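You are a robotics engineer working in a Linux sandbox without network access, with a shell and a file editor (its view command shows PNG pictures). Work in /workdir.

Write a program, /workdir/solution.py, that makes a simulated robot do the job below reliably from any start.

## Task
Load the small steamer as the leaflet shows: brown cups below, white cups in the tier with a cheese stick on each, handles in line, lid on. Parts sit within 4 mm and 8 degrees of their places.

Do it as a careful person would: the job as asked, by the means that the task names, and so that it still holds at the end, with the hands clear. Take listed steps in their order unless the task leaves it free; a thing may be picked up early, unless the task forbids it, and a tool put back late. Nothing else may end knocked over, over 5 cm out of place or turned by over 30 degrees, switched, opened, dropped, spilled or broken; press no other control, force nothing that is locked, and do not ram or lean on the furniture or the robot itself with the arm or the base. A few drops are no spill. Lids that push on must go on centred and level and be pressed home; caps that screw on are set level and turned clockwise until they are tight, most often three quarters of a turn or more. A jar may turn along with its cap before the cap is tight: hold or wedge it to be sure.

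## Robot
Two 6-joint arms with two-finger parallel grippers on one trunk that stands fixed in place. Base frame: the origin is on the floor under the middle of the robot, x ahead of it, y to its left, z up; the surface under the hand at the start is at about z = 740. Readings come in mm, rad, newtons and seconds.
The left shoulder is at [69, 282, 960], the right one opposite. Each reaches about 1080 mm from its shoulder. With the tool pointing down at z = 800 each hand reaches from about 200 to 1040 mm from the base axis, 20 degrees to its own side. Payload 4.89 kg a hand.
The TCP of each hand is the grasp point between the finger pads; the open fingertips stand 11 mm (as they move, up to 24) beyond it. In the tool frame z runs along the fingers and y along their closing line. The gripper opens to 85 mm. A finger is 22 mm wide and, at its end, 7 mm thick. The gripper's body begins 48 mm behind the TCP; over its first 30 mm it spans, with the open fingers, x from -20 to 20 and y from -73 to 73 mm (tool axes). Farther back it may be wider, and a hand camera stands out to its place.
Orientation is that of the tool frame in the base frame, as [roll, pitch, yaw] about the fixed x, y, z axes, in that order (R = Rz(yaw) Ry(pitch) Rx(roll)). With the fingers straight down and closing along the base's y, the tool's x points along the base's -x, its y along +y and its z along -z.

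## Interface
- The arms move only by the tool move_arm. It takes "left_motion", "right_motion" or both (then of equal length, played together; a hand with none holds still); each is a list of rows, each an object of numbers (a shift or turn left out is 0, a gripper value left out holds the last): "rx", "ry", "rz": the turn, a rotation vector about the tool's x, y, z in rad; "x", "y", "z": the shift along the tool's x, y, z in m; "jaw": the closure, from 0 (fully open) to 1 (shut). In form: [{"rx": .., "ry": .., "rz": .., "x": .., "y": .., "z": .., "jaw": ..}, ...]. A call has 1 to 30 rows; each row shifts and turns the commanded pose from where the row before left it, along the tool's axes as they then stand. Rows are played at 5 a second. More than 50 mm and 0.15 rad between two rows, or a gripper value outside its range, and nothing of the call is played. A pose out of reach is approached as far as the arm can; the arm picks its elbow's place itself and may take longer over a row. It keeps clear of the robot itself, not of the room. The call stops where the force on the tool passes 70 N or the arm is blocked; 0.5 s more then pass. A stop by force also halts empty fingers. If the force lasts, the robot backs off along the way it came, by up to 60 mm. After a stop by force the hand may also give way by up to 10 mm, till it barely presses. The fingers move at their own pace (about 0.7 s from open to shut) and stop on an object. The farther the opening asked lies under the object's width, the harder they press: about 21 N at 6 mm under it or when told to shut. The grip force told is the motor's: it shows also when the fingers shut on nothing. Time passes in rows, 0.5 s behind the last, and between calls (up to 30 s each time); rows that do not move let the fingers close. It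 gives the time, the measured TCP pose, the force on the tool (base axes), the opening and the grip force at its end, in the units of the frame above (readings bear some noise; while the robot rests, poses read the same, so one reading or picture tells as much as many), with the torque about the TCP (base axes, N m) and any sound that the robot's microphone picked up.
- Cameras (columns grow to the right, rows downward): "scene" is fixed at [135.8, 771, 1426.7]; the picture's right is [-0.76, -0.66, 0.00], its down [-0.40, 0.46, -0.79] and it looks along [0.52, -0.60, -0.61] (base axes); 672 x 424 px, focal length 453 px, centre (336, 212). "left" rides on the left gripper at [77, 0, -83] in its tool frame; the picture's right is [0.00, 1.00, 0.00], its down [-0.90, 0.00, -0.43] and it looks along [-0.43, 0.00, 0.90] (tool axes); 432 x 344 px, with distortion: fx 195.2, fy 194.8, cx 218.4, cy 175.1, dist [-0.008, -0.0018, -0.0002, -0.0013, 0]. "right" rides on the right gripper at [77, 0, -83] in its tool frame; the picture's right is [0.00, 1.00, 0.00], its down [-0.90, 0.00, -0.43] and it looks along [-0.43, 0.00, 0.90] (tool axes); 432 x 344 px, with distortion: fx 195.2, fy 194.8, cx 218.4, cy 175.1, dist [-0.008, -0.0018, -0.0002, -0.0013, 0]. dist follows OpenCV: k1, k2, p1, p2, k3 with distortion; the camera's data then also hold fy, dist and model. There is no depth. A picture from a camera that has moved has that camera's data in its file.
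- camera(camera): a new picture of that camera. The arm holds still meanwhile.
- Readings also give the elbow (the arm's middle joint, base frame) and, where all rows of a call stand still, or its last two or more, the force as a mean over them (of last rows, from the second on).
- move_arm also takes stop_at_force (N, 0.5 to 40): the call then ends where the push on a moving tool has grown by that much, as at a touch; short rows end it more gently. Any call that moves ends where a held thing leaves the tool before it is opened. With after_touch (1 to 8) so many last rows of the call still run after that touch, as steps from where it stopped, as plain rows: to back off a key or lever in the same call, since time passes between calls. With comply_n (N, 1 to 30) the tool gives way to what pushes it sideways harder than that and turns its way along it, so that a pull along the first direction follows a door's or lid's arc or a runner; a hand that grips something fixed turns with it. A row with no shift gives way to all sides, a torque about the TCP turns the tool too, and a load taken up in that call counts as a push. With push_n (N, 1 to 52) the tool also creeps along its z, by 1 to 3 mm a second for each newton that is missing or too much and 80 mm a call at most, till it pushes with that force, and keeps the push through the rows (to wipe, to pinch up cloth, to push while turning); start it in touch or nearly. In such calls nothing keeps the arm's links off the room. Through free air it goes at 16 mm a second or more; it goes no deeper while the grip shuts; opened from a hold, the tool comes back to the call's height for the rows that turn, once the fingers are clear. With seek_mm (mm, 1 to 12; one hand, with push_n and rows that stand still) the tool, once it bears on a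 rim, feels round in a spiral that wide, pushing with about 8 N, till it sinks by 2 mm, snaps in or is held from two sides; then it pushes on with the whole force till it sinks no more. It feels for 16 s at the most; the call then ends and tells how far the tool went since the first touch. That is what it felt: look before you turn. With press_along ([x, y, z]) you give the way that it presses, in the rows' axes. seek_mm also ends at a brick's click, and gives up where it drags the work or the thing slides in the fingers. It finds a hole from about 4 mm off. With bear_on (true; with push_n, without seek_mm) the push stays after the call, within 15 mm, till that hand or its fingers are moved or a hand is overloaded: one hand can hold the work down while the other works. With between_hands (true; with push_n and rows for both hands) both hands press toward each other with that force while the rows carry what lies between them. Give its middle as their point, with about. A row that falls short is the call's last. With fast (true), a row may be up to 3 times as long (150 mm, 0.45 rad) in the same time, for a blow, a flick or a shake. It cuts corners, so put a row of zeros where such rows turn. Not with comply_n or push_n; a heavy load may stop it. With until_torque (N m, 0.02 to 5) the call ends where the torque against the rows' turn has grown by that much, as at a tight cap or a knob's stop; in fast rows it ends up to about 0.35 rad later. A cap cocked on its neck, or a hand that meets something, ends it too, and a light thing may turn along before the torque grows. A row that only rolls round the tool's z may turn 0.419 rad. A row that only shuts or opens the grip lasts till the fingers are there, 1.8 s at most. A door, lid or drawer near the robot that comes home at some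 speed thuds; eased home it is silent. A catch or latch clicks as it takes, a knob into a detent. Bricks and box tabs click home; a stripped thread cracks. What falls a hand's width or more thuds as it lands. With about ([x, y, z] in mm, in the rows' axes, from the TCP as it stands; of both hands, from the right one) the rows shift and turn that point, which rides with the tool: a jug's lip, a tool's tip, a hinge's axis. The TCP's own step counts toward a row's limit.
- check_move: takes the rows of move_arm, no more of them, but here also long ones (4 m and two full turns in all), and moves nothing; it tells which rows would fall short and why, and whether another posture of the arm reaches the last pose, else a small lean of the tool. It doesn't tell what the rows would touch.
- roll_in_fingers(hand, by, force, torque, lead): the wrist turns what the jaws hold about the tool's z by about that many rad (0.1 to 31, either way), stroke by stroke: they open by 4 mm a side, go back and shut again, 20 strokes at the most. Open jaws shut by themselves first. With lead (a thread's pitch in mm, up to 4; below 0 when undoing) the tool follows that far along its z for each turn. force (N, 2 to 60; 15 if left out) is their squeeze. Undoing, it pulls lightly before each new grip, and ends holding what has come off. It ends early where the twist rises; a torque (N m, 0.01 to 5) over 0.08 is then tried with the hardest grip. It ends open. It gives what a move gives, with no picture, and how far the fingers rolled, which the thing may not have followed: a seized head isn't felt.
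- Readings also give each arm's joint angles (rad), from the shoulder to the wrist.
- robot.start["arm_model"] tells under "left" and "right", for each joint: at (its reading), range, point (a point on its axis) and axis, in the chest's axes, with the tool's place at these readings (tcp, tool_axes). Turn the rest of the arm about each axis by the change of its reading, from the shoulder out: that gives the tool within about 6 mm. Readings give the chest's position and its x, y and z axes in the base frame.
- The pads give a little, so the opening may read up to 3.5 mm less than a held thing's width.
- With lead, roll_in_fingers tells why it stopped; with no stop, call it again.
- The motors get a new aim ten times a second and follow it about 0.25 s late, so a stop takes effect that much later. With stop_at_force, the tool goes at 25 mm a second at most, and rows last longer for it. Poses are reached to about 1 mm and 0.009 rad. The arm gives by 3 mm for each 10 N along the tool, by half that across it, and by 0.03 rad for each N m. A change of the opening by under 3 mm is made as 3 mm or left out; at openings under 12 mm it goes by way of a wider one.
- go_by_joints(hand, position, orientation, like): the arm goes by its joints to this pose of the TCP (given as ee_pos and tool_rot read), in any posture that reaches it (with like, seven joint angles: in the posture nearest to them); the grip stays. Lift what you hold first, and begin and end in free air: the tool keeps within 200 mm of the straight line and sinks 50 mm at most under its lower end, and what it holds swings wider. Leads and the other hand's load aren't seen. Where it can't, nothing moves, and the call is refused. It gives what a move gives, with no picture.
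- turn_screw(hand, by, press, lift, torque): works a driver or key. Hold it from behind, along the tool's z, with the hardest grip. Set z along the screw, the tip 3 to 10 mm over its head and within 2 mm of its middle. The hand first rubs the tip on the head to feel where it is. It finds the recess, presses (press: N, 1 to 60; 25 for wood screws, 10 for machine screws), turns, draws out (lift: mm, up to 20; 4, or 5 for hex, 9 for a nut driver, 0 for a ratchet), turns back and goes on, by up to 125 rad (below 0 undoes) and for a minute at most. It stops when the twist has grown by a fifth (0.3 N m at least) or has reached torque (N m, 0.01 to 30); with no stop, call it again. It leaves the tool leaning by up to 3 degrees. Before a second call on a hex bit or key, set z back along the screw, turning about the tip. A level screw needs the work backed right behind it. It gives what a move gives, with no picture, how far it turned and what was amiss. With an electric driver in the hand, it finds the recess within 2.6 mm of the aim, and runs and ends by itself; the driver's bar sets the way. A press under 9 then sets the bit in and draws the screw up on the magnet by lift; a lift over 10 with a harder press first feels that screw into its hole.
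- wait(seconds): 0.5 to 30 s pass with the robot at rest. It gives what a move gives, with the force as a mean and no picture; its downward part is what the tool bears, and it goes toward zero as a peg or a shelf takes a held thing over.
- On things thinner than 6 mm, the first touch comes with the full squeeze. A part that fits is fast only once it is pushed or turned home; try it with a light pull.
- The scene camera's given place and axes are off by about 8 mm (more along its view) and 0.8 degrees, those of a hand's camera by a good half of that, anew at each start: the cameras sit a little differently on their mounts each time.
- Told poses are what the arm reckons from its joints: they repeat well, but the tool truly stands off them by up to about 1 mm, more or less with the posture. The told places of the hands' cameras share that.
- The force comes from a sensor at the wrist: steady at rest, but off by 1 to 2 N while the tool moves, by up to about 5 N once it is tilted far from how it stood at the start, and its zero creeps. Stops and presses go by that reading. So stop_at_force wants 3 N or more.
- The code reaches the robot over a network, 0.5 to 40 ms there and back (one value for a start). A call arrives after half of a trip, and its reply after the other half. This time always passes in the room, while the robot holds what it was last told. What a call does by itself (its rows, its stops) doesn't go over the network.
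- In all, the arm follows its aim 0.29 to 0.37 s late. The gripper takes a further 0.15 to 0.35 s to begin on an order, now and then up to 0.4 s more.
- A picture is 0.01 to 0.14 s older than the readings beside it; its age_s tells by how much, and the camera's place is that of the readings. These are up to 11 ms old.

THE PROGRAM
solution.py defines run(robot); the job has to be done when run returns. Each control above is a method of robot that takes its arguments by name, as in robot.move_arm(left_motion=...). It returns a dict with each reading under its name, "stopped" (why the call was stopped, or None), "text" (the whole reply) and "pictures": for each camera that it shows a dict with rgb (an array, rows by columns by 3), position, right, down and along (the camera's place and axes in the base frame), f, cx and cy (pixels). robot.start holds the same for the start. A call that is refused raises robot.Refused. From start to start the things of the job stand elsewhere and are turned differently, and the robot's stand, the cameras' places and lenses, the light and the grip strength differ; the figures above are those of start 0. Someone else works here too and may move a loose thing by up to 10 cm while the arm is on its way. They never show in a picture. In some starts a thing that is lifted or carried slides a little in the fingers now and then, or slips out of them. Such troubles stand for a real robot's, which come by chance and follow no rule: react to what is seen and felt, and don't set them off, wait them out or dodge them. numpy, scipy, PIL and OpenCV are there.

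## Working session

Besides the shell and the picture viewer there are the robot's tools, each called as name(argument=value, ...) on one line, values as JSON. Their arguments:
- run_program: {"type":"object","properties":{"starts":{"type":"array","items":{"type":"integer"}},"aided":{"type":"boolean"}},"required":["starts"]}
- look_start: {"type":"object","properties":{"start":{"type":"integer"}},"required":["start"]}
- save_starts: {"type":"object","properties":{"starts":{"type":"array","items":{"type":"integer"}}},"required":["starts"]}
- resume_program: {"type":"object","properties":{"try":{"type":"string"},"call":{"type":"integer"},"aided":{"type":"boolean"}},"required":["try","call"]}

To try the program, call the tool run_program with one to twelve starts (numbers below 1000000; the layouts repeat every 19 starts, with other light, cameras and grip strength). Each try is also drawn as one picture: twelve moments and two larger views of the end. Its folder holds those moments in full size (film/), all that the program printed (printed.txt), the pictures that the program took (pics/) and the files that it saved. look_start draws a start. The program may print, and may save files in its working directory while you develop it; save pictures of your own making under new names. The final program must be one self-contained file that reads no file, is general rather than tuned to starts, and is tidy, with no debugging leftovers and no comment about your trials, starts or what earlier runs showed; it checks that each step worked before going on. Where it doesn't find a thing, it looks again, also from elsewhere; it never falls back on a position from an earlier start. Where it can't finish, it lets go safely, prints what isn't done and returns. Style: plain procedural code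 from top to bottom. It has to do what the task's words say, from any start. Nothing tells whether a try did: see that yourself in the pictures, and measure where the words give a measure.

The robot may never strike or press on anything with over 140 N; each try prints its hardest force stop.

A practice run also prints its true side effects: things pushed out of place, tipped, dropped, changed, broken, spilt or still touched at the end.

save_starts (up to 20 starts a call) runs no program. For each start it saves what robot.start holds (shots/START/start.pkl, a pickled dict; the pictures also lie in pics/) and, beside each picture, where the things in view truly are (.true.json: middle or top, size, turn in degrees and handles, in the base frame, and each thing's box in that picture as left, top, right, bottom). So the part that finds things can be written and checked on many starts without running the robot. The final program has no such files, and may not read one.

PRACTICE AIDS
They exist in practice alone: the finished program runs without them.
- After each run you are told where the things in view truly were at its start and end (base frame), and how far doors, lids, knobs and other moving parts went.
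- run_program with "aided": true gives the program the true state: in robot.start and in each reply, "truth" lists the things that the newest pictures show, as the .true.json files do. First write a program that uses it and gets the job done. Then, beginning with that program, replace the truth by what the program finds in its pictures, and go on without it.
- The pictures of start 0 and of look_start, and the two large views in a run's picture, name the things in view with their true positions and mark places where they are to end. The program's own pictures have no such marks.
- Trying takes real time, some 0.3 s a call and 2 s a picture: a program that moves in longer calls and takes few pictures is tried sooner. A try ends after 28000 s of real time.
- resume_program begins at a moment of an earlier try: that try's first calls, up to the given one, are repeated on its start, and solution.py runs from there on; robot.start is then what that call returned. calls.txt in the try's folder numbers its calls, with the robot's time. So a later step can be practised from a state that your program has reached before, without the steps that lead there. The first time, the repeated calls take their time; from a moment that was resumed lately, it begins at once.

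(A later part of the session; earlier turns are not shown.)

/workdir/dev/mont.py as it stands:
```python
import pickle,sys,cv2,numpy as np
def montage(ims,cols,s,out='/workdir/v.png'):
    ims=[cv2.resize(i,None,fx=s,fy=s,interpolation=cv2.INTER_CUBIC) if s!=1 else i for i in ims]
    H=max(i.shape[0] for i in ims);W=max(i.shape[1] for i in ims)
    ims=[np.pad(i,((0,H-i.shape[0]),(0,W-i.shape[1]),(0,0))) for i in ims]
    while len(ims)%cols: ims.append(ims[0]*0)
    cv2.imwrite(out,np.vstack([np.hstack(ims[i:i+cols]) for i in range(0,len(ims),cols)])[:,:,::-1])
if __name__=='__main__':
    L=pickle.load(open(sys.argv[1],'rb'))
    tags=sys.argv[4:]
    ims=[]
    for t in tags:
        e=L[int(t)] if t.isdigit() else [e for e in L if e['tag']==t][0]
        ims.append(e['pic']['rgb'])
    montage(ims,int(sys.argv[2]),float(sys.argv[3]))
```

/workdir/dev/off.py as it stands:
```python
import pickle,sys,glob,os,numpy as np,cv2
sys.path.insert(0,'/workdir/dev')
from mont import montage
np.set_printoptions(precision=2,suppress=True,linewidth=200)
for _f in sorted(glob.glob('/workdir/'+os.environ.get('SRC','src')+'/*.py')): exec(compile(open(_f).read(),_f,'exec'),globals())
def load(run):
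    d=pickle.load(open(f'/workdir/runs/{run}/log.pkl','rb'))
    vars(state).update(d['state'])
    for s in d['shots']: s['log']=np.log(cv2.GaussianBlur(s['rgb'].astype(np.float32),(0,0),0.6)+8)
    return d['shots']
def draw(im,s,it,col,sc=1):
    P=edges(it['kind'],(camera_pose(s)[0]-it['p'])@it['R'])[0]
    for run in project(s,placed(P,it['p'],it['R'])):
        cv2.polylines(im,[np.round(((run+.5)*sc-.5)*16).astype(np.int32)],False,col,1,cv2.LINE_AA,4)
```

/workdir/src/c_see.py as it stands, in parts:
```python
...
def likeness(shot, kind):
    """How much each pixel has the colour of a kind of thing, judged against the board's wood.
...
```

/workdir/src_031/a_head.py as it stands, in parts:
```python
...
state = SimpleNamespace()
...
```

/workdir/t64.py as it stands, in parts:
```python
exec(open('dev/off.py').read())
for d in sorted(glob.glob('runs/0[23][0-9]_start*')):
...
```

run_program(starts=[58,62,63,64,65,66,67,68,69,70,71,72], aided=true)

```text
start 58: the program ran to its end; ended at 2229 s after 626 calls; force stops 0; side effects: none; picture: runs/032_start58/film.png
truly, at the start (base frame, mm): small steamer pot middle [876.0, 78.0, 814.0], turned -90.0 degrees; small steamer tier middle [879.0, 393.0, 785.0], turned -68.0 degrees; small steamer lid middle [879.0, -227.0, 806.0], turned -90.0 degrees; brown batter cup middle [655.0, 304.0, 767.0], turned -78.0 degrees; white batter cup middle [618.0, -105.0, 767.0], turned 154.0 degrees; cheese stick middle [734.0, 127.0, 757.0], turned -43.0 degrees; brown batter cup middle [623.0, 390.0, 767.0], turned -25.0 degrees; white batter cup middle [651.0, -247.0, 767.0], turned -90.0 degrees; cheese stick middle [734.0, 182.0, 757.0], turned -157.0 degrees; brown batter cup middle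 [651.0, 483.0, 767.0], turned -90.0 degrees; white batter cup middle [651.0, -327.0, 767.0], turned -90.0 degrees; cheese stick middle [671.0, -46.0, 757.0], turned 160.0 degrees; brown batter cup middle [729.0, 323.0, 767.0], turned -90.0 degrees; white batter cup middle [729.0, -167.0, 767.0], turned -90.0 degrees; cheese stick middle [676.0, 2.0, 757.0], turned -136.0 degrees; brown batter cup middle [729.0, 403.0, 767.0], turned -90.0 degrees
truly, at the end (base frame, mm): small steamer pot middle [876.0, 78.0, 814.0], turned -90.0 degrees; small steamer tier middle [875.0, 78.0, 900.0], turned -90.0 degrees; small steamer lid middle [879.0, -227.0, 806.0], turned -90.0 degrees; brown batter cup middle [877.0, 18.0, 837.0], turned -56.0 degrees; white batter cup middle [927.0, 107.0, 886.0], turned 154.0 degrees; cheese stick middle [734.0, 127.0, 757.0], turned -43.0 degrees; white batter cup middle [875.0, 137.0, 886.0], turned -112.0 degrees; cheese stick middle [734.0, 182.0, 757.0], turned -157.0 degrees; white batter cup middle [874.0, 18.0, 886.0], turned -128.0 degrees; cheese stick middle [671.0, -46.0, 757.0], turned 160.0 degrees; white batter cup middle [925.0, 48.0, 886.0], turned -98.0 degrees; cheese stick middle [676.0, 2.0, 757.0], turned -136.0 degrees; white batter cup middle [823.0, 109.0, 886.0], turned -82.0 degrees; cheese stick middle [618.0, 76.0, 757.0], turned 164.0 degrees; white batter cup middle [822.0, 47.0, 886.0], turned -38.0 degrees; cheese stick middle [635.0, 240.0, 757.0], turned 102.0 degrees
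Trouble: a white cup is missing.
Trouble: a white cup is missing.
Trouble: a white cup is missing.
Trouble: a white cup is missing.
Trouble: no white cup can be gripped.
Trouble: a white cup is missing.
Trouble: a white cup is missing.
Trouble: a white cup is missing.
Trouble: a white cup is missing.
Stopped: placing the white cup keeps failing. Not done: white cup, stick, lid.
cpu 1110.6

start 62: the program ran to its end; ended at 940 s after 469 calls; force stops 0; side effects: none; picture: runs/032_start62/film.png
truly, at the start (base frame, mm): small steamer pot middle [747.0, -11.0, 814.0], turned -180.0 degrees; small steamer tier middle [779.0, 293.0, 785.0], turned -68.0 degrees; small steamer lid middle [839.0, -285.0, 806.0], turned 171.0 degrees; brown batter cup middle [549.0, 190.0, 767.0], turned 42.0 degrees; white batter cup middle [517.0, -333.0, 767.0], turned 61.0 degrees; cheese stick middle [573.0, 103.0, 757.0], turned -86.0 degrees; brown batter cup middle [521.0, 290.0, 767.0], turned 130.0 degrees; white batter cup middle [594.0, -181.0, 767.0], turned 156.0 degrees; cheese stick middle [573.0, 53.0, 757.0], turned -96.0 degrees; brown batter cup middle [544.0, 379.0, 767.0], turned -40.0 degrees; white batter cup middle [529.0, -421.0, 767.0], turned 44.0 degrees; cheese stick middle [561.0, -102.0, 757.0], turned -13.0 degrees; brown batter cup middle [629.0, 223.0, 767.0], turned -90.0 degrees; white batter cup middle [649.0, -279.0, 767.0], turned 174.0 degrees; cheese stick middle [484.0, 91.0, 745.0], turned -88.0 degrees; brown batter cup middle [629.0, 303.0, 767.0], turned -90.0 degrees
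truly, at the end (base frame, mm): small steamer pot middle [747.0, -11.0, 814.0], turned -180.0 degrees; small steamer tier middle [747.0, -10.0, 900.0], turned 180.0 degrees; small steamer lid middle [748.0, -10.0, 978.0], turned 171.0 degrees; purple puto pack middle [696.0, -735.0, 762.0], turned 3.0 degrees
Trouble: the brown cup is not where it was.
cpu 115.1

start 63: the program ran to its end; ended at 933 s after 453 calls; force stops 0; side effects: none; picture: runs/032_start63/film.png
truly, at the start (base frame, mm): small steamer pot middle [876.0, -22.0, 814.0], turned -90.0 degrees; small steamer tier middle [879.0, 293.0, 785.0], turned -68.0 degrees; small steamer lid middle [936.0, -316.0, 806.0], turned -86.0 degrees; brown batter cup middle [651.0, 223.0, 767.0], turned -90.0 degrees; white batter cup middle [712.0, -181.0, 767.0], turned -135.0 degrees; cheese stick middle [690.0, 147.0, 757.0], turned 65.0 degrees; brown batter cup middle [651.0, 303.0, 767.0], turned -90.0 degrees; white batter cup middle [581.0, -346.0, 761.0], turned 90.0 degrees; cheese stick middle [645.0, 160.0, 757.0], turned -142.0 degrees; brown batter cup middle [651.0, 383.0, 767.0], turned -90.0 degrees; white batter cup middle [665.0, -430.0, 767.0], turned -86.0 degrees; cheese stick middle [732.0, -25.0, 757.0], turned 97.0 degrees; brown batter cup middle [729.0, 223.0, 767.0], turned -90.0 degrees; white batter cup middle [612.0, -142.0, 767.0], turned 132.0 degrees; cheese stick middle [788.0, -324.0, 757.0], turned 108.0 degrees; brown batter cup middle [729.0, 303.0, 767.0], turned -90.0 degrees
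truly, at the end (base frame, mm): small steamer pot middle [876.0, -22.0, 814.0], turned -90.0 degrees; small steamer tier middle [877.0, -22.0, 900.0], turned -90.0 degrees; small steamer lid middle [878.0, -21.0, 978.0], turned -71.0 degrees; white batter cup middle [826.0, -51.0, 886.0], turned -82.0 degrees; cheese stick middle [929.0, 8.0, 901.0], turned 30.0 degrees; white batter cup middle [824.0, 8.0, 886.0], turned 84.0 degrees; white batter cup middle [928.0, 9.0, 886.0], turned -42.0 degrees; brown batter cup middle [928.0, -52.0, 837.0], turned -120.0 degrees; white batter cup middle [929.0, -52.0, 886.0], turned 133.0 degrees; cheese stick middle [929.0, -51.0, 901.0], turned 151.0 degrees; white batter cup middle [875.0, 39.0, 886.0], turned -75.0 degrees; cheese stick middle [877.0, 38.0, 901.0], turned -90.0 degrees; white batter cup middle [877.0, -81.0, 886.0], turned -74.0 degrees; cheese stick middle [877.0, -81.0, 901.0], turned -89.0 degrees; purple puto pack middle [796.0, -735.0, 762.0], turned 3.0 degrees
Trouble: the white cup is not where it was.
Trouble: a white cup is missing.
cpu 135.8

start 64: the program ran to its end; ended at 1298 s after 473 calls; force stops 0; side effects: none; picture: runs/032_start64/film.png
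truly, at the start (base frame, mm): small steamer pot middle [826.0, 78.0, 814.0], turned -90.0 degrees; small steamer tier middle [829.0, 393.0, 785.0], turned -68.0 degrees; small steamer lid middle [829.0, -227.0, 806.0], turned -90.0 degrees; brown batter cup middle [601.0, 323.0, 767.0], turned -90.0 degrees; white batter cup middle [573.0, -170.0, 767.0], turned -42.0 degrees; cheese stick middle [636.0, 244.0, 757.0], turned -50.0 degrees; brown batter cup middle [569.0, 411.0, 767.0], turned -104.0 degrees; white batter cup middle [601.0, -247.0, 767.0], turned -90.0 degrees; cheese stick middle [664.0, 172.0, 757.0], turned -156.0 degrees; brown batter cup middle [601.0, 483.0, 767.0], turned -90.0 degrees; white batter cup middle [567.0, -348.0, 767.0], turned -47.0 degrees; cheese stick middle [675.0, -178.0, 757.0], turned 6.0 degrees; brown batter cup middle [679.0, 323.0, 767.0], turned -90.0 degrees; white batter cup middle [675.0, -119.0, 767.0], turned 72.0 degrees; cheese stick middle [588.0, 163.0, 757.0], turned -7.0 degrees; brown batter cup middle [679.0, 403.0, 767.0], turned -90.0 degrees
truly, at the end (base frame, mm): small steamer pot middle [826.0, 78.0, 814.0], turned -90.0 degrees; small steamer tier middle [827.0, 78.0, 900.0], turned -89.0 degrees; small steamer lid middle [829.0, -228.0, 806.0], turned -90.0 degrees; white batter cup middle [878.0, 110.0, 886.0], turned -8.0 degrees; cheese stick middle [636.0, 244.0, 757.0], turned -50.0 degrees; white batter cup middle [879.0, 49.0, 886.0], turned -22.0 degrees; cheese stick middle [664.0, 172.0, 757.0], turned -156.0 degrees; white batter cup middle [829.0, 18.0, 886.0], turned -45.0 degrees; cheese stick middle [675.0, -178.0, 757.0], turned 6.0 degrees; white batter cup middle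 [774.0, -99.0, 773.0], turned -36.0 degrees; cheese stick middle [588.0, 163.0, 757.0], turned -7.0 degrees; brown batter cup middle [773.0, 47.0, 837.0], turned -145.0 degrees; white batter cup middle [826.0, 137.0, 886.0], turned 97.0 degrees; cheese stick middle [618.0, -92.0, 757.0], turned 136.0 degrees; white batter cup middle [775.0, 107.0, 886.0], turned -74.0 degrees; cheese stick middle [615.0, 58.0, 757.0], turned 134.0 degrees
Trouble: the left hand did not get to [827.  21. 993.]: stopped in row 3 (left hand): the held thing left the tool; the commanded pose is now the measured one.
Trouble: no white cup can be gripped.
Trouble: no white cup can be gripped.
Trouble: no white cup can be gripped.
Trouble: no white cup can be gripped.
Trouble: no white cup can be gripped.
Trouble: no white cup can be gripped.
Trouble: no white cup can be gripped.
Trouble: no white cup can be gripped.
Trouble: no white cup can be gripped.
Stopped: placing the white cup keeps failing. Not done: white cup, stick, lid.
cpu 485.9

start 65: the program ran to its end; ended at 808 s after 411 calls; force stops 0; side effects: none; picture: runs/032_start65/film.png
truly, at the start (base frame, mm): small steamer pot middle [776.0, 78.0, 814.0], turned -90.0 degrees; small steamer tier middle [779.0, 393.0, 785.0], turned -68.0 degrees; small steamer lid middle [776.0, -248.0, 806.0], turned -178.0 degrees; brown batter cup middle [551.0, 323.0, 767.0], turned -90.0 degrees; white batter cup middle [515.0, 46.0, 767.0], turned 60.0 degrees; cheese stick middle [561.0, 174.0, 757.0], turned -41.0 degrees; brown batter cup middle [551.0, 403.0, 767.0], turned -90.0 degrees; white batter cup middle [551.0, -247.0, 767.0], turned -90.0 degrees; cheese stick middle [555.0, 273.0,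 757.0], turned -130.0 degrees; brown batter cup middle [551.0, 483.0, 767.0], turned -90.0 degrees; white batter cup middle [515.0, -51.0, 767.0], turned 47.0 degrees; cheese stick middle [576.0, -26.0, 757.0], turned -118.0 degrees; brown batter cup middle [629.0, 323.0, 767.0], turned -90.0 degrees; white batter cup middle [591.0, -160.0, 767.0], turned 165.0 degrees; cheese stick middle [609.0, 52.0, 757.0], turned 172.0 degrees; brown batter cup middle [629.0, 403.0, 767.0], turned -90.0 degrees
truly, at the end (base frame, mm): small steamer pot middle [776.0, 78.0, 814.0], turned -90.0 degrees; small steamer tier middle [776.0, 79.0, 900.0], turned -90.0 degrees; small steamer lid middle [775.0, 78.0, 978.0], turned -140.0 degrees; purple puto pack middle [696.0, -635.0, 762.0], turned 3.0 degrees; white puto pack middle [696.0, -730.0, 762.0], turned -2.0 degrees
cpu 92.9

start 66: the program ran to its end; ended at 939 s after 435 calls; force stops 0; side effects: none; picture: runs/032_start66/film.png
truly, at the start (base frame, mm): small steamer pot middle [926.0, 78.0, 814.0], turned -90.0 degrees; small steamer tier middle [929.0, 393.0, 785.0], turned -68.0 degrees; small steamer lid middle [929.0, -227.0, 806.0], turned -90.0 degrees; brown batter cup middle [704.0, 276.0, 767.0], turned 61.0 degrees; white batter cup middle [701.0, -167.0, 767.0], turned -90.0 degrees; cheese stick middle [723.0, 203.0, 757.0], turned -86.0 degrees; brown batter cup middle [683.0, 396.0, 767.0], turned 51.0 degrees; white batter cup middle [701.0, -247.0, 767.0], turned -90.0 degrees; cheese stick middle [761.0, 172.0, 757.0], turned 29.0 degrees; brown batter cup middle [701.0, 483.0, 767.0], turned -90.0 degrees; white batter cup middle [683.0, -343.0, 767.0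], turned 56.0 degrees; cheese stick middle [780.0, -4.0, 757.0], turned 124.0 degrees; brown batter cup middle [779.0, 323.0, 767.0], turned -90.0 degrees; white batter cup middle [779.0, -167.0, 767.0], turned -90.0 degrees; cheese stick middle [778.0, -96.0, 757.0], turned 83.0 degrees; brown batter cup middle [760.0, 78.0, 767.0], turned 176.0 degrees
truly, at the end (base frame, mm): small steamer pot middle [926.0, 78.0, 814.0], turned -90.0 degrees; small steamer tier middle [925.0, 79.0, 900.0], turned -90.0 degrees; small steamer lid middle [925.0, 79.0, 978.0], turned -75.0 degrees; white batter cup middle [978.0, 49.0, 886.0], turned -30.0 degrees; white batter cup middle [925.0, 140.0, 886.0], turned -113.0 degrees; cheese stick middle [874.0, 49.0, 901.0], turned 30.0 degrees; white batter cup middle [926.0, 18.0, 886.0], turned 67.0 degrees; cheese stick middle [925.0, 20.0, 901.0], turned 90.0 degrees; white batter cup middle [978.0, 110.0, 886.0], turned -98.0 degrees; cheese stick middle [926.0, 139.0, 901.0], turned 90.0 degrees; white batter cup middle [873.0, 109.0, 886.0], turned -145.0 degrees; cheese stick middle [977.0, 49.0, 901.0], turned -29.0 degrees; white batter cup middle [874.0, 48.0, 886.0], turned -34.0 degrees; cheese stick middle [978.0, 110.0, 901.0], turned 30.0 degrees; purple puto pack middle [846.0, -635.0, 762.0], turned 3.0 degrees
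Trouble: the brown cup is not where it was.
cpu 118.6

start 67: the program ran to its end; ended at 801 s after 424 calls; force stops 0; side effects: none; picture: runs/032_start67/film.png
truly, at the start (base frame, mm): small steamer pot middle [926.0, 78.0, 814.0], turned -90.0 degrees; small steamer tier middle [929.0, 393.0, 785.0], turned -68.0 degrees; small steamer lid middle [929.0, -227.0, 806.0], turned -90.0 degrees; brown batter cup middle [693.0, 292.0, 767.0], turned 153.0 degrees; white batter cup middle [701.0, -167.0, 767.0], turned -90.0 degrees; cheese stick middle [713.0, 162.0, 757.0], turned 123.0 degrees; brown batter cup middle [701.0, 403.0, 767.0], turned -90.0 degrees; white batter cup middle [701.0, -247.0, 767.0], turned -90.0 degrees; cheese stick middle [771.0, 166.0, 757.0], turned 169.0 degrees; brown batter cup middle [701.0, 483.0, 767.0], turned -90.0 degrees; white batter cup middle [706.0, -351.0, 767.0], turned -33.0 degrees; cheese stick middle [667.0, -16.0, 757.0], turned 69.0 degrees; brown batter cup middle [779.0, 323.0, 767.0], turned -90.0 degrees; white batter cup middle [779.0, -167.0, 767.0], turned -90.0 degrees; cheese stick middle [781.0, 75.0, 757.0], turned 84.0 degrees; brown batter cup middle [779.0, 403.0, 767.0], turned -90.0 degrees
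truly, at the end (base frame, mm): small steamer pot middle [926.0, 78.0, 814.0], turned -90.0 degrees; small steamer tier middle [926.0, 78.0, 900.0], turned -90.0 degrees; small steamer lid middle [926.0, 77.0, 978.0], turned -128.0 degrees; white batter cup middle [979.0, 108.0, 886.0], turned -120.0 degrees; cheese stick middle [978.0, 47.0, 901.0], turned 149.0 degrees; white batter cup middle [926.0, 139.0, 886.0], turned -89.0 degrees; cheese stick middle [874.0, 47.0, 901.0], turned -150.0 degrees; white batter cup middle [925.0, 18.0, 886.0], turned -56.0 degrees; cheese stick middle [927.0, 138.0, 901.0], turned 90.0 degrees; white batter cup middle [978.0, 47.0, 886.0], turned -98.0 degrees; cheese stick middle [875.0, 109.0, 901.0], turned 150.0 degrees; white batter cup middle [874.0, 107.0, 886.0], turned -90.0 degrees; cheese stick middle [978.0, 107.0, 901.0], turned -150.0 degrees; white batter cup middle [874.0, 46.0, 886.0], turned -90.0 degrees; cheese stick middle [926.0, 18.0, 901.0], turned 90.0 degrees; purple puto pack middle [846.0, -635.0, 762.0], turned 3.0 degrees
cpu 91.6

start 68: the program ran to its end; ended at 847 s after 417 calls; force stops 0; side effects: none; picture: runs/032_start68/film.png
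truly, at the start (base frame, mm): small steamer pot middle [826.0, -22.0, 814.0], turned -90.0 degrees; small steamer tier middle [829.0, 293.0, 785.0], turned -68.0 degrees; small steamer lid middle [829.0, -327.0, 806.0], turned -90.0 degrees; brown batter cup middle [595.0, 160.0, 767.0], turned -6.0 degrees; white batter cup middle [609.0, -282.0, 767.0], turned 8.0 degrees; cheese stick middle [665.0, 48.0, 757.0], turned -44.0 degrees; brown batter cup middle [566.0, 316.0, 767.0], turned 91.0 degrees; white batter cup middle [616.0, -357.0, 767.0], turned 105.0 degrees; cheese stick middle [594.0, 105.0, 757.0], turned -36.0 degrees; brown batter cup middle [569.0, 403.0, 767.0], turned -153.0 degrees; white batter cup middle [601.0, -450.0, 767.0], turned 123.0 degrees; cheese stick middle [600.0, -183.0, 757.0], turned 162.0 degrees; brown batter cup middle [598.0, 232.0, 767.0], turned 90.0 degrees; white batter cup middle [679.0, -267.0, 767.0], turned -90.0 degrees; cheese stick middle [586.0, -124.0, 757.0], turned 0.0 degrees; brown batter cup middle [679.0, 303.0, 767.0], turned -90.0 degrees
truly, at the end (base frame, mm): small steamer pot middle [826.0, -22.0, 814.0], turned -90.0 degrees; small steamer tier middle [827.0, -21.0, 900.0], turned -90.0 degrees; small steamer lid middle [827.0, -22.0, 978.0], turned -52.0 degrees; purple puto pack middle [746.0, -735.0, 762.0], turned 3.0 degrees
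cpu 84.6

start 69: the program ran to its end; ended at 801 s after 405 calls; force stops 0; side effects: none; picture: runs/032_start69/film.png
truly, at the start (base frame, mm): small steamer pot middle [822.0, -64.0, 814.0], turned -89.0 degrees; small steamer tier middle [821.0, 251.0, 785.0], turned -67.0 degrees; small steamer lid middle [886.0, -349.0, 806.0], turned -7.0 degrees; brown batter cup middle [594.0, 178.0, 767.0], turned -89.0 degrees; white batter cup middle [591.0, -322.0, 767.0], turned -33.0 degrees; cheese stick middle [593.0, 77.0, 757.0], turned 10.0 degrees; brown batter cup middle [566.0, 257.0, 767.0], turned 82.0 degrees; white batter cup middle [654.0, -238.0, 767.0], turned 41.0 degrees; cheese stick middle [642.0, -16.0, 757.0], turned 173.0 degrees; brown batter cup middle [592.0, 338.0, 767.0], turned -89.0 degrees; white batter cup middle [580.0, -476.0, 767.0], turned -134.0 degrees; cheese stick middle [581.0, -231.0, 757.0], turned 45.0 degrees; brown batter cup middle [672.0, 179.0, 767.0], turned -89.0 degrees; white batter cup middle [678.0, -311.0, 767.0], turned -89.0 degrees; cheese stick middle [590.0, -390.0, 757.0], turned 154.0 degrees; brown batter cup middle [671.0, 259.0, 767.0], turned -89.0 degrees
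truly, at the end (base frame, mm): small steamer pot middle [822.0, -64.0, 814.0], turned -89.0 degrees; small steamer tier middle [822.0, -64.0, 900.0], turned -89.0 degrees; small steamer lid middle [821.0, -64.0, 978.0], turned 1.0 degrees; white batter cup middle [770.0, -95.0, 886.0], turned 36.0 degrees; cheese stick middle [873.0, -33.0, 901.0], turned 31.0 degrees; white batter cup middle [875.0, -93.0, 886.0], turned 41.0 degrees; cheese stick middle [771.0, -35.0, 901.0], turned 151.0 degrees; white batter cup middle [874.0, -32.0, 886.0], turned -80.0 degrees; cheese stick middle [822.0, -123.0, 901.0], turned 91.0 degrees; white batter cup middle [770.0, -35.0, 886.0], turned -133.0 degrees; cheese stick middle [874.0, -93.0, 901.0], turned 151.0 degrees; white batter cup middle [820.0, -4.0, 886.0], turned -66.0 degrees; white batter cup middle [824.0, -123.0, 886.0], turned -65.0 degrees; cheese stick middle [771.0, -95.0, 901.0], turned 31.0 degrees; purple puto pack middle [746.0, -785.0, 762.0], turned 3.0 degrees
cpu 85.5

start 70: the program ran to its end; ended at 879 s after 434 calls; force stops 0; side effects: none; picture: runs/032_start70/film.png
truly, at the start (base frame, mm): small steamer pot middle [869.0, 80.0, 814.0], turned -90.0 degrees; small steamer tier middle [872.0, 395.0, 785.0], turned -68.0 degrees; small steamer lid middle [873.0, -225.0, 806.0], turned -90.0 degrees; brown batter cup middle [644.0, 325.0, 767.0], turned -90.0 degrees; white batter cup middle [623.0, 47.0, 767.0], turned -83.0 degrees; cheese stick middle [720.0, 143.0, 757.0], turned 163.0 degrees; brown batter cup middle [644.0, 405.0, 767.0], turned -90.0 degrees; white batter cup middle [634.0, -249.0, 767.0], turned 33.0 degrees; cheese stick middle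 [685.0, 278.0, 757.0], turned -81.0 degrees; brown batter cup middle [623.0, 488.0, 767.0], turned -115.0 degrees; white batter cup middle [645.0, -325.0, 767.0], turned -90.0 degrees; cheese stick middle [660.0, -88.0, 757.0], turned 118.0 degrees; brown batter cup middle [722.0, 325.0, 767.0], turned -90.0 degrees; white batter cup middle [723.0, -165.0, 767.0], turned -90.0 degrees; cheese stick middle [669.0, -14.0, 757.0], turned 90.0 degrees; brown batter cup middle [722.0, 405.0, 767.0], turned -90.0 degrees
truly, at the end (base frame, mm): small steamer pot middle [869.0, 80.0, 814.0], turned -90.0 degrees; small steamer tier middle [870.0, 80.0, 900.0], turned -89.0 degrees; small steamer lid middle [869.0, 79.0, 978.0], turned -74.0 degrees; white batter cup middle [922.0, 111.0, 886.0], turned -91.0 degrees; cheese stick middle [820.0, 50.0, 901.0], turned -150.0 degrees; white batter cup middle [923.0, 50.0, 886.0], turned 101.0 degrees; cheese stick middle [818.0, 110.0, 901.0], turned -30.0 degrees; white batter cup middle [870.0, 20.0, 886.0], turned -119.0 degrees; cheese stick middle [921.0, 111.0, 901.0], turned -149.0 degrees; brown batter cup middle [922.0, 111.0, 837.0], turned -106.0 degrees; white batter cup middle [870.0, 141.0, 886.0], turned -105.0 degrees; cheese stick middle [869.0, 140.0, 901.0], turned 90.0 degrees; white batter cup middle [819.0, 110.0, 886.0], turned -89.0 degrees; cheese stick middle [871.0, 21.0, 901.0], turned -90.0 degrees; white batter cup middle [818.0, 49.0, 886.0], turned -36.0 degrees; cheese stick middle [921.0, 50.0, 901.0], turned -30.0 degrees
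Trouble: the stick has slipped out.
cpu 100.2

start 71: the program ran to its end; ended at 829 s after 422 calls; force stops 0; side effects: none; picture: runs/032_start71/film.png
truly, at the start (base frame, mm): small steamer pot middle [823.0, 56.0, 814.0], turned -88.0 degrees; small steamer tier middle [817.0, 371.0, 785.0], turned -66.0 degrees; small steamer lid middle [835.0, -248.0, 806.0], turned -88.0 degrees; brown batter cup middle [591.0, 295.0, 767.0], turned -88.0 degrees; white batter cup middle [652.0, -40.0, 767.0], turned -160.0 degrees; cheese stick middle [664.0, 103.0, 757.0], turned 50.0 degrees; brown batter cup middle [589.0, 375.0, 767.0], turned -88.0 degrees; white batter cup middle [612.0, -169.0, 767.0], turned 148.0 degrees; cheese stick middle [618.0, 126.0, 757.0], turned -94.0 degrees; brown batter cup middle [587.0, 455.0, 767.0], turned -88.0 degrees; white batter cup middle [584.0, -293.0, 767.0], turned 13.0 degrees; cheese stick middle [583.0, -78.0, 757.0], turned 11.0 degrees; brown batter cup middle [669.0, 297.0, 767.0], turned -88.0 degrees; white batter cup middle [683.0, -193.0, 767.0], turned -88.0 degrees; cheese stick middle [672.0, -141.0, 757.0], turned 133.0 degrees; brown batter cup middle [667.0, 377.0, 767.0], turned -88.0 degrees
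truly, at the end (base frame, mm): small steamer pot middle [823.0, 56.0, 814.0], turned -88.0 degrees; small steamer tier middle [824.0, 57.0, 900.0], turned -88.0 degrees; small steamer lid middle [825.0, 57.0, 978.0], turned -87.0 degrees; brown batter cup middle [873.0, 87.0, 837.0], turned -99.0 degrees; white batter cup middle [875.0, 88.0, 886.0], turned -165.0 degrees; cheese stick middle [773.0, 26.0, 901.0], turned 32.0 degrees; white batter cup middle [823.0, 116.0, 886.0], turned 135.0 degrees; cheese stick middle [874.0, 88.0, 901.0], turned -148.0 degrees; white batter cup middle [877.0, 28.0, 886.0], turned -30.0 degrees; cheese stick middle [771.0, 85.0, 901.0], turned -29.0 degrees; white batter cup middle [826.0, -4.0, 886.0], turned -117.0 degrees; cheese stick middle [827.0, -3.0, 901.0], turned 92.0 degrees; white batter cup middle [773.0, 26.0, 886.0], turned -49.0 degrees; cheese stick middle [877.0, 28.0, 901.0], turned 151.0 degrees; white batter cup middle [772.0, 85.0, 886.0], turned -72.0 degrees; purple puto pack middle [746.0, -685.0, 762.0], turned 3.0 degrees
cpu 89.7

start 72: the program ran to its end; ended at 921 s after 450 calls; force stops 0; side effects: none; picture: runs/032_start72/film.png
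truly, at the start (base frame, mm): small steamer pot middle [876.0, 128.0, 814.0], turned -90.0 degrees; small steamer tier middle [879.0, 443.0, 785.0], turned -68.0 degrees; small steamer lid middle [879.0, -177.0, 806.0], turned -90.0 degrees; brown batter cup middle [651.0, 373.0, 767.0], turned -90.0 degrees; white batter cup middle [634.0, -129.0, 767.0], turned 78.0 degrees; cheese stick middle [661.0, 169.0, 757.0], turned 67.0 degrees; brown batter cup middle [651.0, 453.0, 767.0], turned -90.0 degrees; white batter cup middle [651.0, -197.0, 767.0], turned -90.0 degrees; cheese stick middle [664.0, 305.0, 757.0], turned -87.0 degrees; brown batter cup middle [613.0, 557.0, 767.0], turned 127.0 degrees; white batter cup middle [651.0, -277.0, 767.0], turned -90.0 degrees; cheese stick middle [725.0, 38.0, 757.0], turned 129.0 degrees; brown batter cup middle [729.0, 373.0, 767.0], turned -90.0 degrees; white batter cup middle [651.0, 82.0, 767.0], turned -160.0 degrees; cheese stick middle [647.0, -4.0, 757.0], turned 174.0 degrees; brown batter cup middle [729.0, 453.0, 767.0], turned -90.0 degrees
truly, at the end (base frame, mm): small steamer pot middle [876.0, 128.0, 814.0], turned -90.0 degrees; small steamer tier middle [876.0, 128.0, 900.0], turned -90.0 degrees; small steamer lid middle [875.0, 127.0, 978.0], turned -105.0 degrees; purple puto pack middle [796.0, -585.0, 762.0], turned 3.0 degrees; white puto pack middle [796.0, -680.0, 762.0], turned -2.0 degrees
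cpu 88.0
```

```bash
cd /workdir && awk '/DONE tier/{f=1} f' runs/032_start58/trace.txt | grep -v "jaw\|meas True" | cut -c1-170 | head -64
```

```text
[176 s43 402] DONE tier
[176 s43 402]       tier [874.8  77.8 870.6] 0 err[-0.2 -0.2  0. ] yaw-0 tilt 0/0 GOAL d[-0.9 -0.   0.5] yaw-0.3
[176 s43 402] PICK left white cup [ 618.5 -105.3  752. ] handicap 0.06 tilt 20 w 48.6
[180 s44 415]   item [-0.9 -0.6  0. ] white cup [ 617.6 -105.9  752. ] [0.5, 1.0] err[-0.4 -0.9  0. ] tilt 0/0 
[187 s45 430]   load [-0. -0. -0.] [0. 0. 0.] white cup [925.7 108.7 955.4] [0.59, 0.6] err[-1.3 -1.2  1.4] tilt 0/0
[194 s46 441]   item [ 0.6 -0.6 -0.2] white cup [926.8 105.6 870.8] [0.58, 1.0] err[-0.2 -1.4 -0.2] tilt 0/0 GOAL d[ 0.6 -0.6  0. ] yaw-0.0
[194 s46 441] PICK left white cup [ 729.7 -167.1  752. ] handicap 0.1 tilt 25 w 48.6
[197 s47 446]   item [-0.6 -1.5  0. ] white cup [ 729.1 -168.6  752. ] [0.51, 1.0] err[ 0.1 -1.6  0. ] tilt 0/0 
[204 s48 460]   load [-0.  0.  0.] [0. 0. 0.] white cup [925.2  45.9 958.3] [0.46, 0.5] err[ 0.1 -2.1  0.3] tilt 0/0
[211 s49 471]   item [-1.2  1.4  0.1] white cup [924.7  47.3 871.3] [0.57, 0.99] err[-0.3 -0.7  0.3] tilt 0/0 GOAL d[-1.   1.6  0. ] yaw+0.0
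[211 s49 471] PICK left white cup [ 651.  -249.7  752. ] handicap 0.0 tilt 5 w 48.6
[214 s50 476]   item [-1.   1.4  0. ] white cup [ 650.  -248.3  752. ] [0.52, 1.0] err[-1.  -1.3  0. ] tilt 0/0 
[221 s51 490]   load [-0.  0. -0.] [0. 0. 0.] white cup [873.9 135.4 957.3] [0.65, 0.68] err[-0.1 -0.7  0.3] tilt 0/0
[228 s52 502]   item [-0.2 -0.2  0.2] white cup [874.3 136.1 870.9] [0.59, 1.0] err[-0.7 -0.9 -0.1] tilt 0/0 GOAL d[-0.2  0.   0. ] yaw-0.0
[228 s52 502] PICK left white cup [ 651.8 -326.9  752. ] handicap 0.45 tilt 30 w 48.6
[231 s53 509]   item [-1.4 -1.9  0. ] white cup [ 650.5 -328.8  752. ] [0.4, 1.0] err[-0.5 -1.8  0. ] tilt 0/0 
[233 s53 515]   LOWER 1 calls; over enough 0.1 step 45.0
[238 s54 523]   load [0. 0. 0.] [-0. -0. -0.] white cup [874.2  16.  955.7] [0.49, 0.53] err[-0.9 -1.9  1.7] tilt 0/0
[245 s55 534]   item [0.4 1.4 0.2] white cup [873.6  17.7 871.2] [0.58, 1.0] err[-0.4 -0.3  0.2] tilt 0/0 GOAL d[0.5 1.6 0. ] yaw-0.0
[245 s55 534] PICK left white cup [ 728.2 -247.8  752. ] handicap 0.19 tilt 15 w 48.6
[248 s56 540]   item [ 0.2 -0.6  0. ] white cup [ 728.5 -248.4  752. ] [0.49, 1.0] err[-145.5 -266.4 -119. ] tilt 0/0 
[255 s57 553]   load [-0.  0.  0.] [-0.  0.  0.] white cup [819.8 106.1 957.3] [0.62, 0.63] err[-55.2 -30.9  86.3] tilt 0/0
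[262 s58 564]   item [-0.8  0.4 -0.1] white cup [821.9 107.1 870.6] [0.61, 0.99] err[-53.1 -29.9  -0.4] tilt 0/0 GOAL d[-0.5  0.5  0. ] yaw+0.0
[262 s58 564] PICK right white cup [ 729.  -328.9  752. ] handicap 0.17 tilt 10 w 48.6
[266 s59 575]   item [0.2 1.8 0. ] white cup [ 729.2 -327.1  752. ] [0.45, 1.0] err[-144.8 -345.1 -119. ] tilt 0/0 
[273 s60 589]   load [ 0.  0. -0.] [-0.  0.  0.] white cup [822.5  46.5 953.6] [0.5, 0.5] err[-51.5  28.6  82.6] tilt 0/0
[273 s60 589]   meas False [0. 0. 0.] err[-0.6 -1.5  0. ] yaw-0 tilt 0/0 [16, 8, 6]
[280 s61 600]   item [ 0.9  0.8 -0.5] white cup [823.3  47.3 870.1] [0.57, 1.0] err[-50.7  29.3  -0.9] tilt 0/0 GOAL d[ 0.4 -0.8  0. ] yaw-0.0
[282 s62 606]   - GONE white cup [926.5 106.6 870.8] [0.56, 0.94] err[-0.5 -0.4 -0.2] tilt 0/0
[282 s62 606]   - GONE white cup [925.7  49.  870.8] [0.53, 0.98] err[ 0.7  1.  -0.2] tilt 0/0
[282 s62 606]   insp tier [874.8  77.6 870.8] 0 err[-0.2 -0.4  0.2] yaw-0 tilt 0/0 GOAL d[-1.  -0.1  0.5] yaw-0.3
[282 s62 606] TROUBLE a white cup is missing
[282 s62 606] RECOVER
[284 s63 611]   insp lid [ 878.4 -227.1  752. ] 0 err[-0.6 -0.1  0.5] tilt 0/0 
[286 s64 623]   insp tier [874.9  77.7 870.9] 0 err[-0.1 -0.3  0.3] yaw-0 tilt 0/0 GOAL d[-1.  -0.1  0.5] yaw-0.3
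[315 s77 763]   - GONE stick [733.1 180.7 752. ] [0.67, 0.83] err[-0.9 -1.3  0.5] yaw-0 tilt 0/0
[320 s79 791] TROUBLE a white cup is missing
[320 s79 791] RECOVER
[322 s80 799]   insp lid [ 878.5 -226.7  752. ] 0 err[-0.5  0.3  0.5] tilt 0/0 
[324 s81 810]   + NEW white cup [926.9 107.6 871.3] [0.27, 1.0] err[-0.1  0.6  0.3] tilt 0/0
[324 s81 810]   insp tier [874.6  77.7 871.3] 0 err[-0.4 -0.3  0.7] yaw-0 tilt 0/0 GOAL d[-1.  -0.1  0.5] yaw-0.3
[330 s84 849]   + NEW stick [733.1 180.7 752. ] [0.85, 1.0] err[-0.9 -1.3  0.5] yaw+0 tilt 0/0
[330 s84 849]   - GONE stick [670.6 -46.1 752. ] [0.9, 0.82] err[-0.4 -0.1  0.5] yaw-2 tilt 0/0
[333 s85 870]   + NEW stick [670.7 -47.  752. ] [0.91, 0.91] err[-0.3 -1.   0.5] yaw+3 tilt 0/0
[358 s96 955] TROUBLE a white cup is missing
[358 s96 955] RECOVER
[360 s97 963]   insp lid [ 878.8 -228.2  752. ] 0 err[-0.2 -1.2  0.5] tilt 0/0 
[362 s98 973]   - GONE white cup [926.8 107.4 870.7] [0.27, 1.0] err[-0.2  0.4 -0.3] tilt 0/0
[362 s98 973]   insp tier [874.5  77.5 870.7] 0 err[-0.5 -0.5  0.1] yaw-0 tilt 0/0 GOAL d[-1.  -0.1  0.5] yaw-0.3
[370 s102 1024]   - GONE stick [617.8  75.9 752. ] [0.72, 1.0] err[-58.2  73.9   0.5] yaw-59 tilt 0/0
[370 s102 1024]   - GONE stick [676.1   2.2 752. ] [0.87, 1.0] err[0.1 0.2 0.5] yaw-0 tilt 0/0
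[370 s102 1024]   - GONE stick [671.6 -45.7 752. ] [0.85, 0.66] err[0.6 0.3 0.5] yaw+0 tilt 0/0
[373 s103 1044]   + NEW stick [675.6   1.5 752. ] [0.94, 0.86] err[-0.4 -0.5  0.5] yaw-3 tilt 0/0
[373 s103 1044]   + NEW stick [617.6  75.3 752. ] [0.84, 0.87] err[-58.4  73.3   0.5] yaw-59 tilt 0/0
[396 s113 1135] TROUBLE a white cup is missing
[396 s113 1135] RECOVER
[398 s114 1145]   insp lid [ 879.2 -227.9  752. ] 0 err[ 0.2 -0.9  0.5] tilt 0/0 
[400 s115 1154]   + NEW stick [670.3 -46.9 752. ] [0.83, 0.9] err[-0.7 -0.9  0.5] yaw-1 tilt 0/0
[400 s115 1154]   insp tier [874.6  77.6 871.1] 0 err[-0.4 -0.4  0.5] yaw-0 tilt 0/0 GOAL d[-1.  -0.1  0.5] yaw-0.3
[406 s118 1197]   - GONE stick [671.8 -41.7 752. ] [0.69, 0.54] err[0.8 4.3 0.5] yaw+1 tilt 0/0
[408 s119 1208]   - GONE stick [675.5   2.1 752. ] [0.84, 1.0] err[-0.5  0.1  0.5] yaw-1 tilt 0/0
[411 s120 1228]   + NEW stick [676.    0.6 752. ] [0.94, 0.81] err[ 0.  -1.4  0.5] yaw-3 tilt 0/0
[422 s125 1256]   + NEW stick [671.3 -46.2 752. ] [0.75, 1.0] err[ 0.3 -0.2  0.5] yaw-2 tilt 0/0
[432 s129 1304]   + NEW white cup [746.1 -48.9 770.3] [0.49, 0.9] err[-118.   -55.9 -113.4] tilt 81/0
```

```bash
cd /workdir && awk '/DONE tier/{f=1} f' runs/032_start64/trace.txt | grep -v "jaw\|meas True\|load" | cut -c1-170 | head -50; for r in 62 63 66; do grep -B4 -A8 TROUBLE runs/032_start$r/trace.txt | cut -c1-170 | head -30; done
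```

```text
[171 s40 366] DONE tier
[171 s40 366]       tier [827.8  79.1 870.2] 0 err[ 0.7  1.1 -0.4] yaw+1 tilt 0/0 GOAL d[ 1.6  0.3 -0.7] yaw+1.3
[171 s40 366] PICK left white cup [ 571.  -170.4  752. ] handicap 0.02 tilt 10 w 48.6
[175 s41 380]   item [2.6 1.8 0. ] white cup [ 573.6 -168.6  752. ] [0.49, 1.0] err[ 0.6  1.4 -0. ] tilt 0/0 
[186 s42 404]   LOWER 2 calls; over enough 0.1 step 1.0
[190 s43 407]   item [-0.9  0.7 -0.5] white cup [878.  111.8 870.4] [0.54, 1.0] err[-0.   1.8 -0.6] tilt 0/0 GOAL d[-1.  1.  0.] yaw-0.0
[190 s43 407] PICK left white cup [ 599.8 -247.5  752. ] handicap 0.02 tilt 15 w 48.6
[193 s44 412]   item [1.8 2.  0. ] white cup [ 601.7 -245.5  752. ] [0.45, 1.0] err[ 0.7  1.5 -0. ] tilt 0/0 
[204 s45 434]   LOWER 2 calls; over enough 1.8 step 1.0
[208 s46 438]   item [-0.6 -0.6 -0.1] white cup [879.2  50.5 869.5] [0.61, 1.0] err[ 0.2  1.5 -1.5] tilt 0/0 GOAL d[-0.6 -1.   0. ] yaw+0.0
[208 s46 438] PICK left white cup [615.7 -36.1 752. ] handicap 0.0 tilt 0 w 48.6
[211 s47 443]   item [-3.6  0.3  0. ] white cup [612.1 -35.7 752. ] [0.6, 1.0] err[-62.9  83.3  -0. ] tilt 0/0 
[225 s49 467]   item [ 0.5 -1.8 -0.3] white cup [826.2 137.8 870.3] [0.46, 0.99] err[-51.8  27.8  -0.7] tilt 0/0 GOAL d[ 0.2 -1.7  0. ] yaw+0.0
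[225 s49 467] PICK left white cup [ 672.9 -118.7  752. ] handicap 0.02 tilt 15 w 48.6
[228 s50 472]   item [1.7 1.3 0. ] white cup [ 674.6 -117.4  752. ] [0.46, 1.0] err[-0.4  1.6 -0. ] tilt 0/0 
[234 s50 483]   STOP row 3 (left hand): the held thing left the t [710.7, -83.4, 952.6] [-1.3, 1.2, -1.1] 41.6
[234 s50 484] TROUBLE the left hand did not get to [827.  21. 993.]: stopped in row 3 (left hand): the held thing left the tool; the commanded pose is now the measured on
[234 s50 484] RECOVER
[237 s51 493]   insp lid [ 829.7 -227.4  752. ] 0 err[0.7 0.6 0.5] tilt 0/0 
[239 s52 502]   insp tier [827.7  79.3 871.2] 0 err[0.7 1.3 0.6] yaw+1 tilt 0/0 GOAL d[ 1.7  0.2 -0.7] yaw+1.3
[241 s53 518]   + NEW white cup [761.6 -89.6 770.2] [0.7, 1.0] err[-0.   1.3 -0.4] tilt 81/78
[241 s53 518] PICK left white cup [ 566.2 -346.2  752. ] handicap 0.04 tilt 20 w 48.6
[245 s54 536]   item [ 0.8 -0.7  0. ] white cup [ 567.  -346.9  752. ] [0.48, 1.0] err[ 0.   1.1 -0. ] tilt 0/0 
[256 s55 558]   LOWER 2 calls; over enough 0.4 step 1.0
[260 s56 562]   item [ 0.9  0.4 -0. ] white cup [830.3  19.8 870. ] [0.46, 1.0] err[ 1.3  1.8 -1. ] tilt 0/0 GOAL d[ 0.8 -0.1  0. ] yaw+0.0
[260 s56 562] PICK right white cup [ 679.7 -327.   752. ] handicap 0.17 tilt 10 w 48.6
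[264 s57 574]   item [-1.  -0.2  0. ] white cup [ 678.8 -327.1  752. ] [0.5, 1.0] err[ -95.2 -228.1   -6. ] tilt 0/78 
[275 s58 596]   LOWER 2 calls; over enough 0.1 step 1.0
[279 s59 600]   item [ 0.1  0.5 -0.7] white cup [774.6 108.1 869.6] [0.52, 1.0] err[-103.4   -1.9   -1.4] tilt 0/0 GOAL d[0.4 1.1 0. ] yaw+0.0
[279 s59 600] TROUBLE no white cup can be gripped
[279 s59 600] RECOVER
[281 s60 617]   insp lid [ 829.2 -227.5  752. ] 0 err[0.2 0.5 0.5] tilt 0/0 
[283 s61 623]   insp tier [827.2  79.5 870.3] 0 err[ 0.2  1.5 -0.3] yaw+1 tilt 0/0 GOAL d[ 1.7  0.2 -0.7] yaw+1.3
[289 s64 647]   + NEW white cup [ 765.1 -115.4  770.2] [0.51, 0.85] err[ 0.8 -5.1 -0.4] tilt 81/78
[289 s64 647] TROUBLE no white cup can be gripped
[289 s64 647] RECOVER
[291 s65 664]   insp lid [ 829.4 -226.9  752. ] 0 err[0.4 1.1 0.5] tilt 0/0 
[293 s66 670]   insp tier [827.4  79.1 871.1] 0 err[0.4 1.1 0.5] yaw+1 tilt 0/0 GOAL d[ 1.7  0.2 -0.7] yaw+1.3
[315 s76 734]   + NEW white cup [761.2 -89.4 770.2] [0.72, 1.0] err[-0.6  1.2 -0.4] tilt 81/78
[315 s76 734] TROUBLE no white cup can be gripped
[315 s76 734] RECOVER
[317 s77 752]   insp lid [ 829.6 -227.6  752. ] 0 err[0.6 0.4 0.5] tilt 0/0 
[319 s78 760]   insp tier [827.6  79.  871.3] 0 err[0.6 1.  0.7] yaw+1 tilt 0/0 GOAL d[ 1.7  0.2 -0.7] yaw+1.3
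[341 s88 829]   + NEW white cup [761.3 -90.  770.2] [0.71, 1.0] err[-0.5  0.6 -0.4] tilt 81/78
[341 s88 829] TROUBLE no white cup can be gripped
[341 s88 829] RECOVER
[343 s89 847]   insp lid [ 829.7 -227.8  752. ] 0 err[0.7 0.2 0.5] tilt 0/0 
[345 s90 856]   insp tier [827.5  78.9 871.1] 0 err[0.5 0.9 0.5] yaw+1 tilt 0/0 GOAL d[ 1.7  0.2 -0.7] yaw+1.3
[367 s100 921]   + NEW white cup [760.9 -89.5 770.2] [0.67, 1.0] err[-0.8  1.3 -0.4] tilt 81/78
[367 s100 921] TROUBLE no white cup can be gripped
[ 69 s21 176]   jaw 41.1 -> 41.2 0.0 N z 790.6 F [-0.4, 0.0, 0.3]
[ 70 s21 178]   jaw 66.6 -> 67.2 0.1 N z 790.6 F [-0.1, 0.3, 0.5]
[ 72 s22 179]   + NEW brown cup [578.9 151.9 752. ] [0.86, 0.88] err[-0.1  0.9  0. ] tilt 0/0
[ 72 s22 179]   - GONE brown cup [547.9 191.1 752. ] [0.87, 0.89] err[-31.1  40.1   0. ] tilt 0/0
[ 72 s22 179] TROUBLE the brown cup is not where it was
[ 72 s22 179] RECOVER
[ 76 s23 192]   meas True [ 0.1 -1.3  0.3] err[ 1.3 -0.2  0.6] yaw+0 tilt 0/0 [58, 59, 58]
[ 76 s23 192]   insp pot [748.3 -11.2 821.7] 0 err[ 1.3 -0.2  0.6] yaw+0 tilt 0/0 
[ 78 s24 197]   meas True [-0.1  0.5 -0.3] err[ 0.6  2.3 -0.2] yaw+0 tilt 0/0 [67, 67, 67]
[ 78 s24 197]   insp tier [779.6 295.3 755.4] 0 err[ 0.6  2.3 -0.2] yaw+0 tilt 0/0 
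[ 81 s25 205]   meas True [0.2 0.6 0. ] err[0.4 1.2 0.5] tilt 0/0 [np.float64(0.43), np.float32(1.0)]
[ 81 s25 205]   insp lid [ 839.4 -283.8  752. ] 0 err[0.4 1.2 0.5] tilt 0/0 
[ 81 s25 205] PICK right brown cup [519.6 289.7 752. ] handicap 0.0 tilt 0 w 48.6
[194 s45 418]   item [ 0.8 -0.4  0. ] white cup [ 665.5 -429.9  752. ] [0.64, 0.99] err[ 0.5  0.1 -0. ] tilt 0/0 
[197 s45 425]   jaw 41.1 -> 41.6 0.0 N z 789.0 F [0.0, 1.6, 1.5]
[198 s45 427]   jaw 66.6 -> 66.4 0.1 N z 789.0 F [0.0, 1.6, 1.4]
[200 s46 428]   - GONE white cup [ 665.5 -429.9  752. ] [0.64, 0.99] err[ 18.5 -68.9  -0. ] tilt 0/0
[200 s46 428] TROUBLE the white cup is not where it was
[200 s46 428] RECOVER
[203 s47 432]   meas True [ 1.7 -0.2  0. ] err[0.4 0.2 0.5] tilt 0/0 [np.float64(0.44), np.float32(1.0)]
[203 s47 432]   insp lid [ 936.4 -315.8  752. ] 0 err[0.4 0.2 0.5] tilt 0/0 
[205 s48 436]   meas True [ 0.4  0.6 -0.3] err[ 0.   0.7 -0. ] yaw+1 tilt 0/0 [57, 59, 57]
[205 s48 436]   insp tier [877.  -21.3 870.6] 0 err[ 0.   0.7 -0. ] yaw+1 tilt 0/0 GOAL d[-0.2 -0.2 -0.2] yaw+0.4
[207 s49 453]   + NEW white cup [ 646.7 -361.3  752. ] [0.71, 1.0] err[-0.3 -0.3 -0. ] tilt 0/0
[207 s49 453] PICK right white cup [ 646.7 -361.3  752. ] handicap 0.09 tilt 30 w 48.6
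[210 s50 459]   item [0.8 0.2 0. ] white cup [ 647.5 -361.1  752. ] [0.57, 0.99] err[ 0.5 -0.1 -0. ] tilt 0/0 
--
[269 s60 570]   meas True [-0.9  0.4 -0.4] err[-0.6  0.8 -0.3] yaw+1 tilt 0/0 [22, 16, 15]
[273 s60 578]   jaw 54.6 -> 55.3 0.0 N z 909.6 F [-0.4, 0.1, 0.7]
[276 s61 581]   meas True [ 0.1 -0.2 -0.1] err[-0.5  0.5 -0.4] yaw+1 tilt 0/0 [22, 22, 22]
[276 s61 581]   item [-0.1  0.7 -0.1] white cup [824.6 -51.1 870.2] [0.66, 0.98] err[-1.4 -0.1 -0.8] tilt 0/0 GOAL d[-0.3  1.   0. ] yaw-0.0
[276 s61 581] TROUBLE a white cup is missing
[276 s61 581] RECOVER
[278 s62 588]   meas True [-0.1  0.2  0. ] err[0.4 0.5 0.5] tilt 0/0 [np.float64(0.47), np.float32(1.0)]
[278 s62 588]   insp lid [ 936.4 -315.5  752. ] 0 err[0.4 0.5 0.5] tilt 0/0 
[280 s63 593]   meas True [ 0.5 -0.3  0.7] err[-0.   0.2  0.3] yaw+0 tilt 0/0 [24, 27, 24]
[280 s63 593]   insp tier [877.  -21.8 870.9] 0 err[-0.   0.2  0.3] yaw+0 tilt 0/0 GOAL d[-0.2 -0.2 -0.2] yaw+0.4
[284 s65 614]   + NEW white cup [ 595.9 -344.5  758.3] [0.74, 1.0] err[ 0.1  0.4 -0.4] tilt 81/81
[284 s65 614] PICK right white cup [ 595.9 -344.5  758.3] handicap 0.12 tilt 35 w 48.6
[287 s66 626]   item [0. 0. 0.] white cup [ 595.9 -344.5  758.3] [0.74, 1.0] err[ 0.1  0.4 -0.4] tilt 81/81 
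[ 62 s21 161]   item [-2.   0.5  0. ] brown cup [702.6 275.8 752. ] [0.88, 0.63] err[-1.4 -0.2 -0. ] tilt 0/0 
[ 65 s21 169]   jaw 41.1 -> 41.2 0.0 N z 788.2 F [-0.3, -2.7, 3.4]
[ 66 s21 171]   jaw 66.6 -> 67.3 0.1 N z 788.2 F [-0.1, -3.0, 3.3]
[ 68 s22 172]   - GONE brown cup [702.6 275.8 752. ] [0.88, 0.63] err[-75.4  32.8  -0. ] tilt 0/0
[ 68 s22 172] TROUBLE the brown cup is not where it was
[ 68 s22 172] RECOVER
[ 72 s23 186]   meas True [-0.8  1.1  0.8] err[-1.   0.5  0.7] yaw+0 tilt 0/0 [59, 59, 59]
[ 72 s23 186]   insp pot [925.   78.5 821.8] 0 err[-1.   0.5  0.7] yaw+0 tilt 0/0 
[ 75 s24 201]   meas True [-0.5 -0.4 -0.5] err[-0.3 -0.3 -0.5] yaw+0 tilt 0/0 [67, 67, 67]
[ 75 s24 201]   insp tier [928.7 392.7 755.1] 0 err[-0.3 -0.3 -0.5] yaw+0 tilt 0/0 
[ 78 s25 215]   meas True [0.9 0.  0. ] err[-1.2  1.1  0.5] tilt 0/0 [np.float64(0.47), np.float32(1.0)]
[ 78 s25 215]   insp lid [ 927.8 -225.9  752. ] 0 err[-1.2  1.1  0.5] tilt 0/0 
[ 84 s28 231]   + NEW stick [750.1  62.6 752. ] [0.65, 0.74] err[-29.9  66.6   0.5] yaw-59 tilt 0/0
```

```bash
cd /workdir && export OMP_NUM_THREADS=1 OPENBLAS_NUM_THREADS=1 && cat > t65.py <<'E'
exec(open('dev/off.py').read())
ims=[]
for a in sys.argv[1:]:
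    r,ids=a.split(':'); S=load(r)
    for i in map(int,ids.split(',')):
        s=S[i]; state.mount=s['mount']
        ims.append(s['rgb'].copy()); ims.append(np.dstack([likeness(s,os.environ.get('K','white cup'))*255]*3).astype(np.uint8))
        cv2.putText(ims[-2],f"{r[-2:]} {i}",(3,14),0,.45,(255,0,0),1)
while len(ims)%4: ims.append(ims[0]*0)
cv2.imwrite('v.png',np.vstack([np.hstack(ims[k:k+4]) for k in range(0,len(ims),4)])[...,::-1])
E
rm -f v.png; python3 t65.py 032_start58:61,62,64,81 032_start64:53,76
```

```text
(no output)
```

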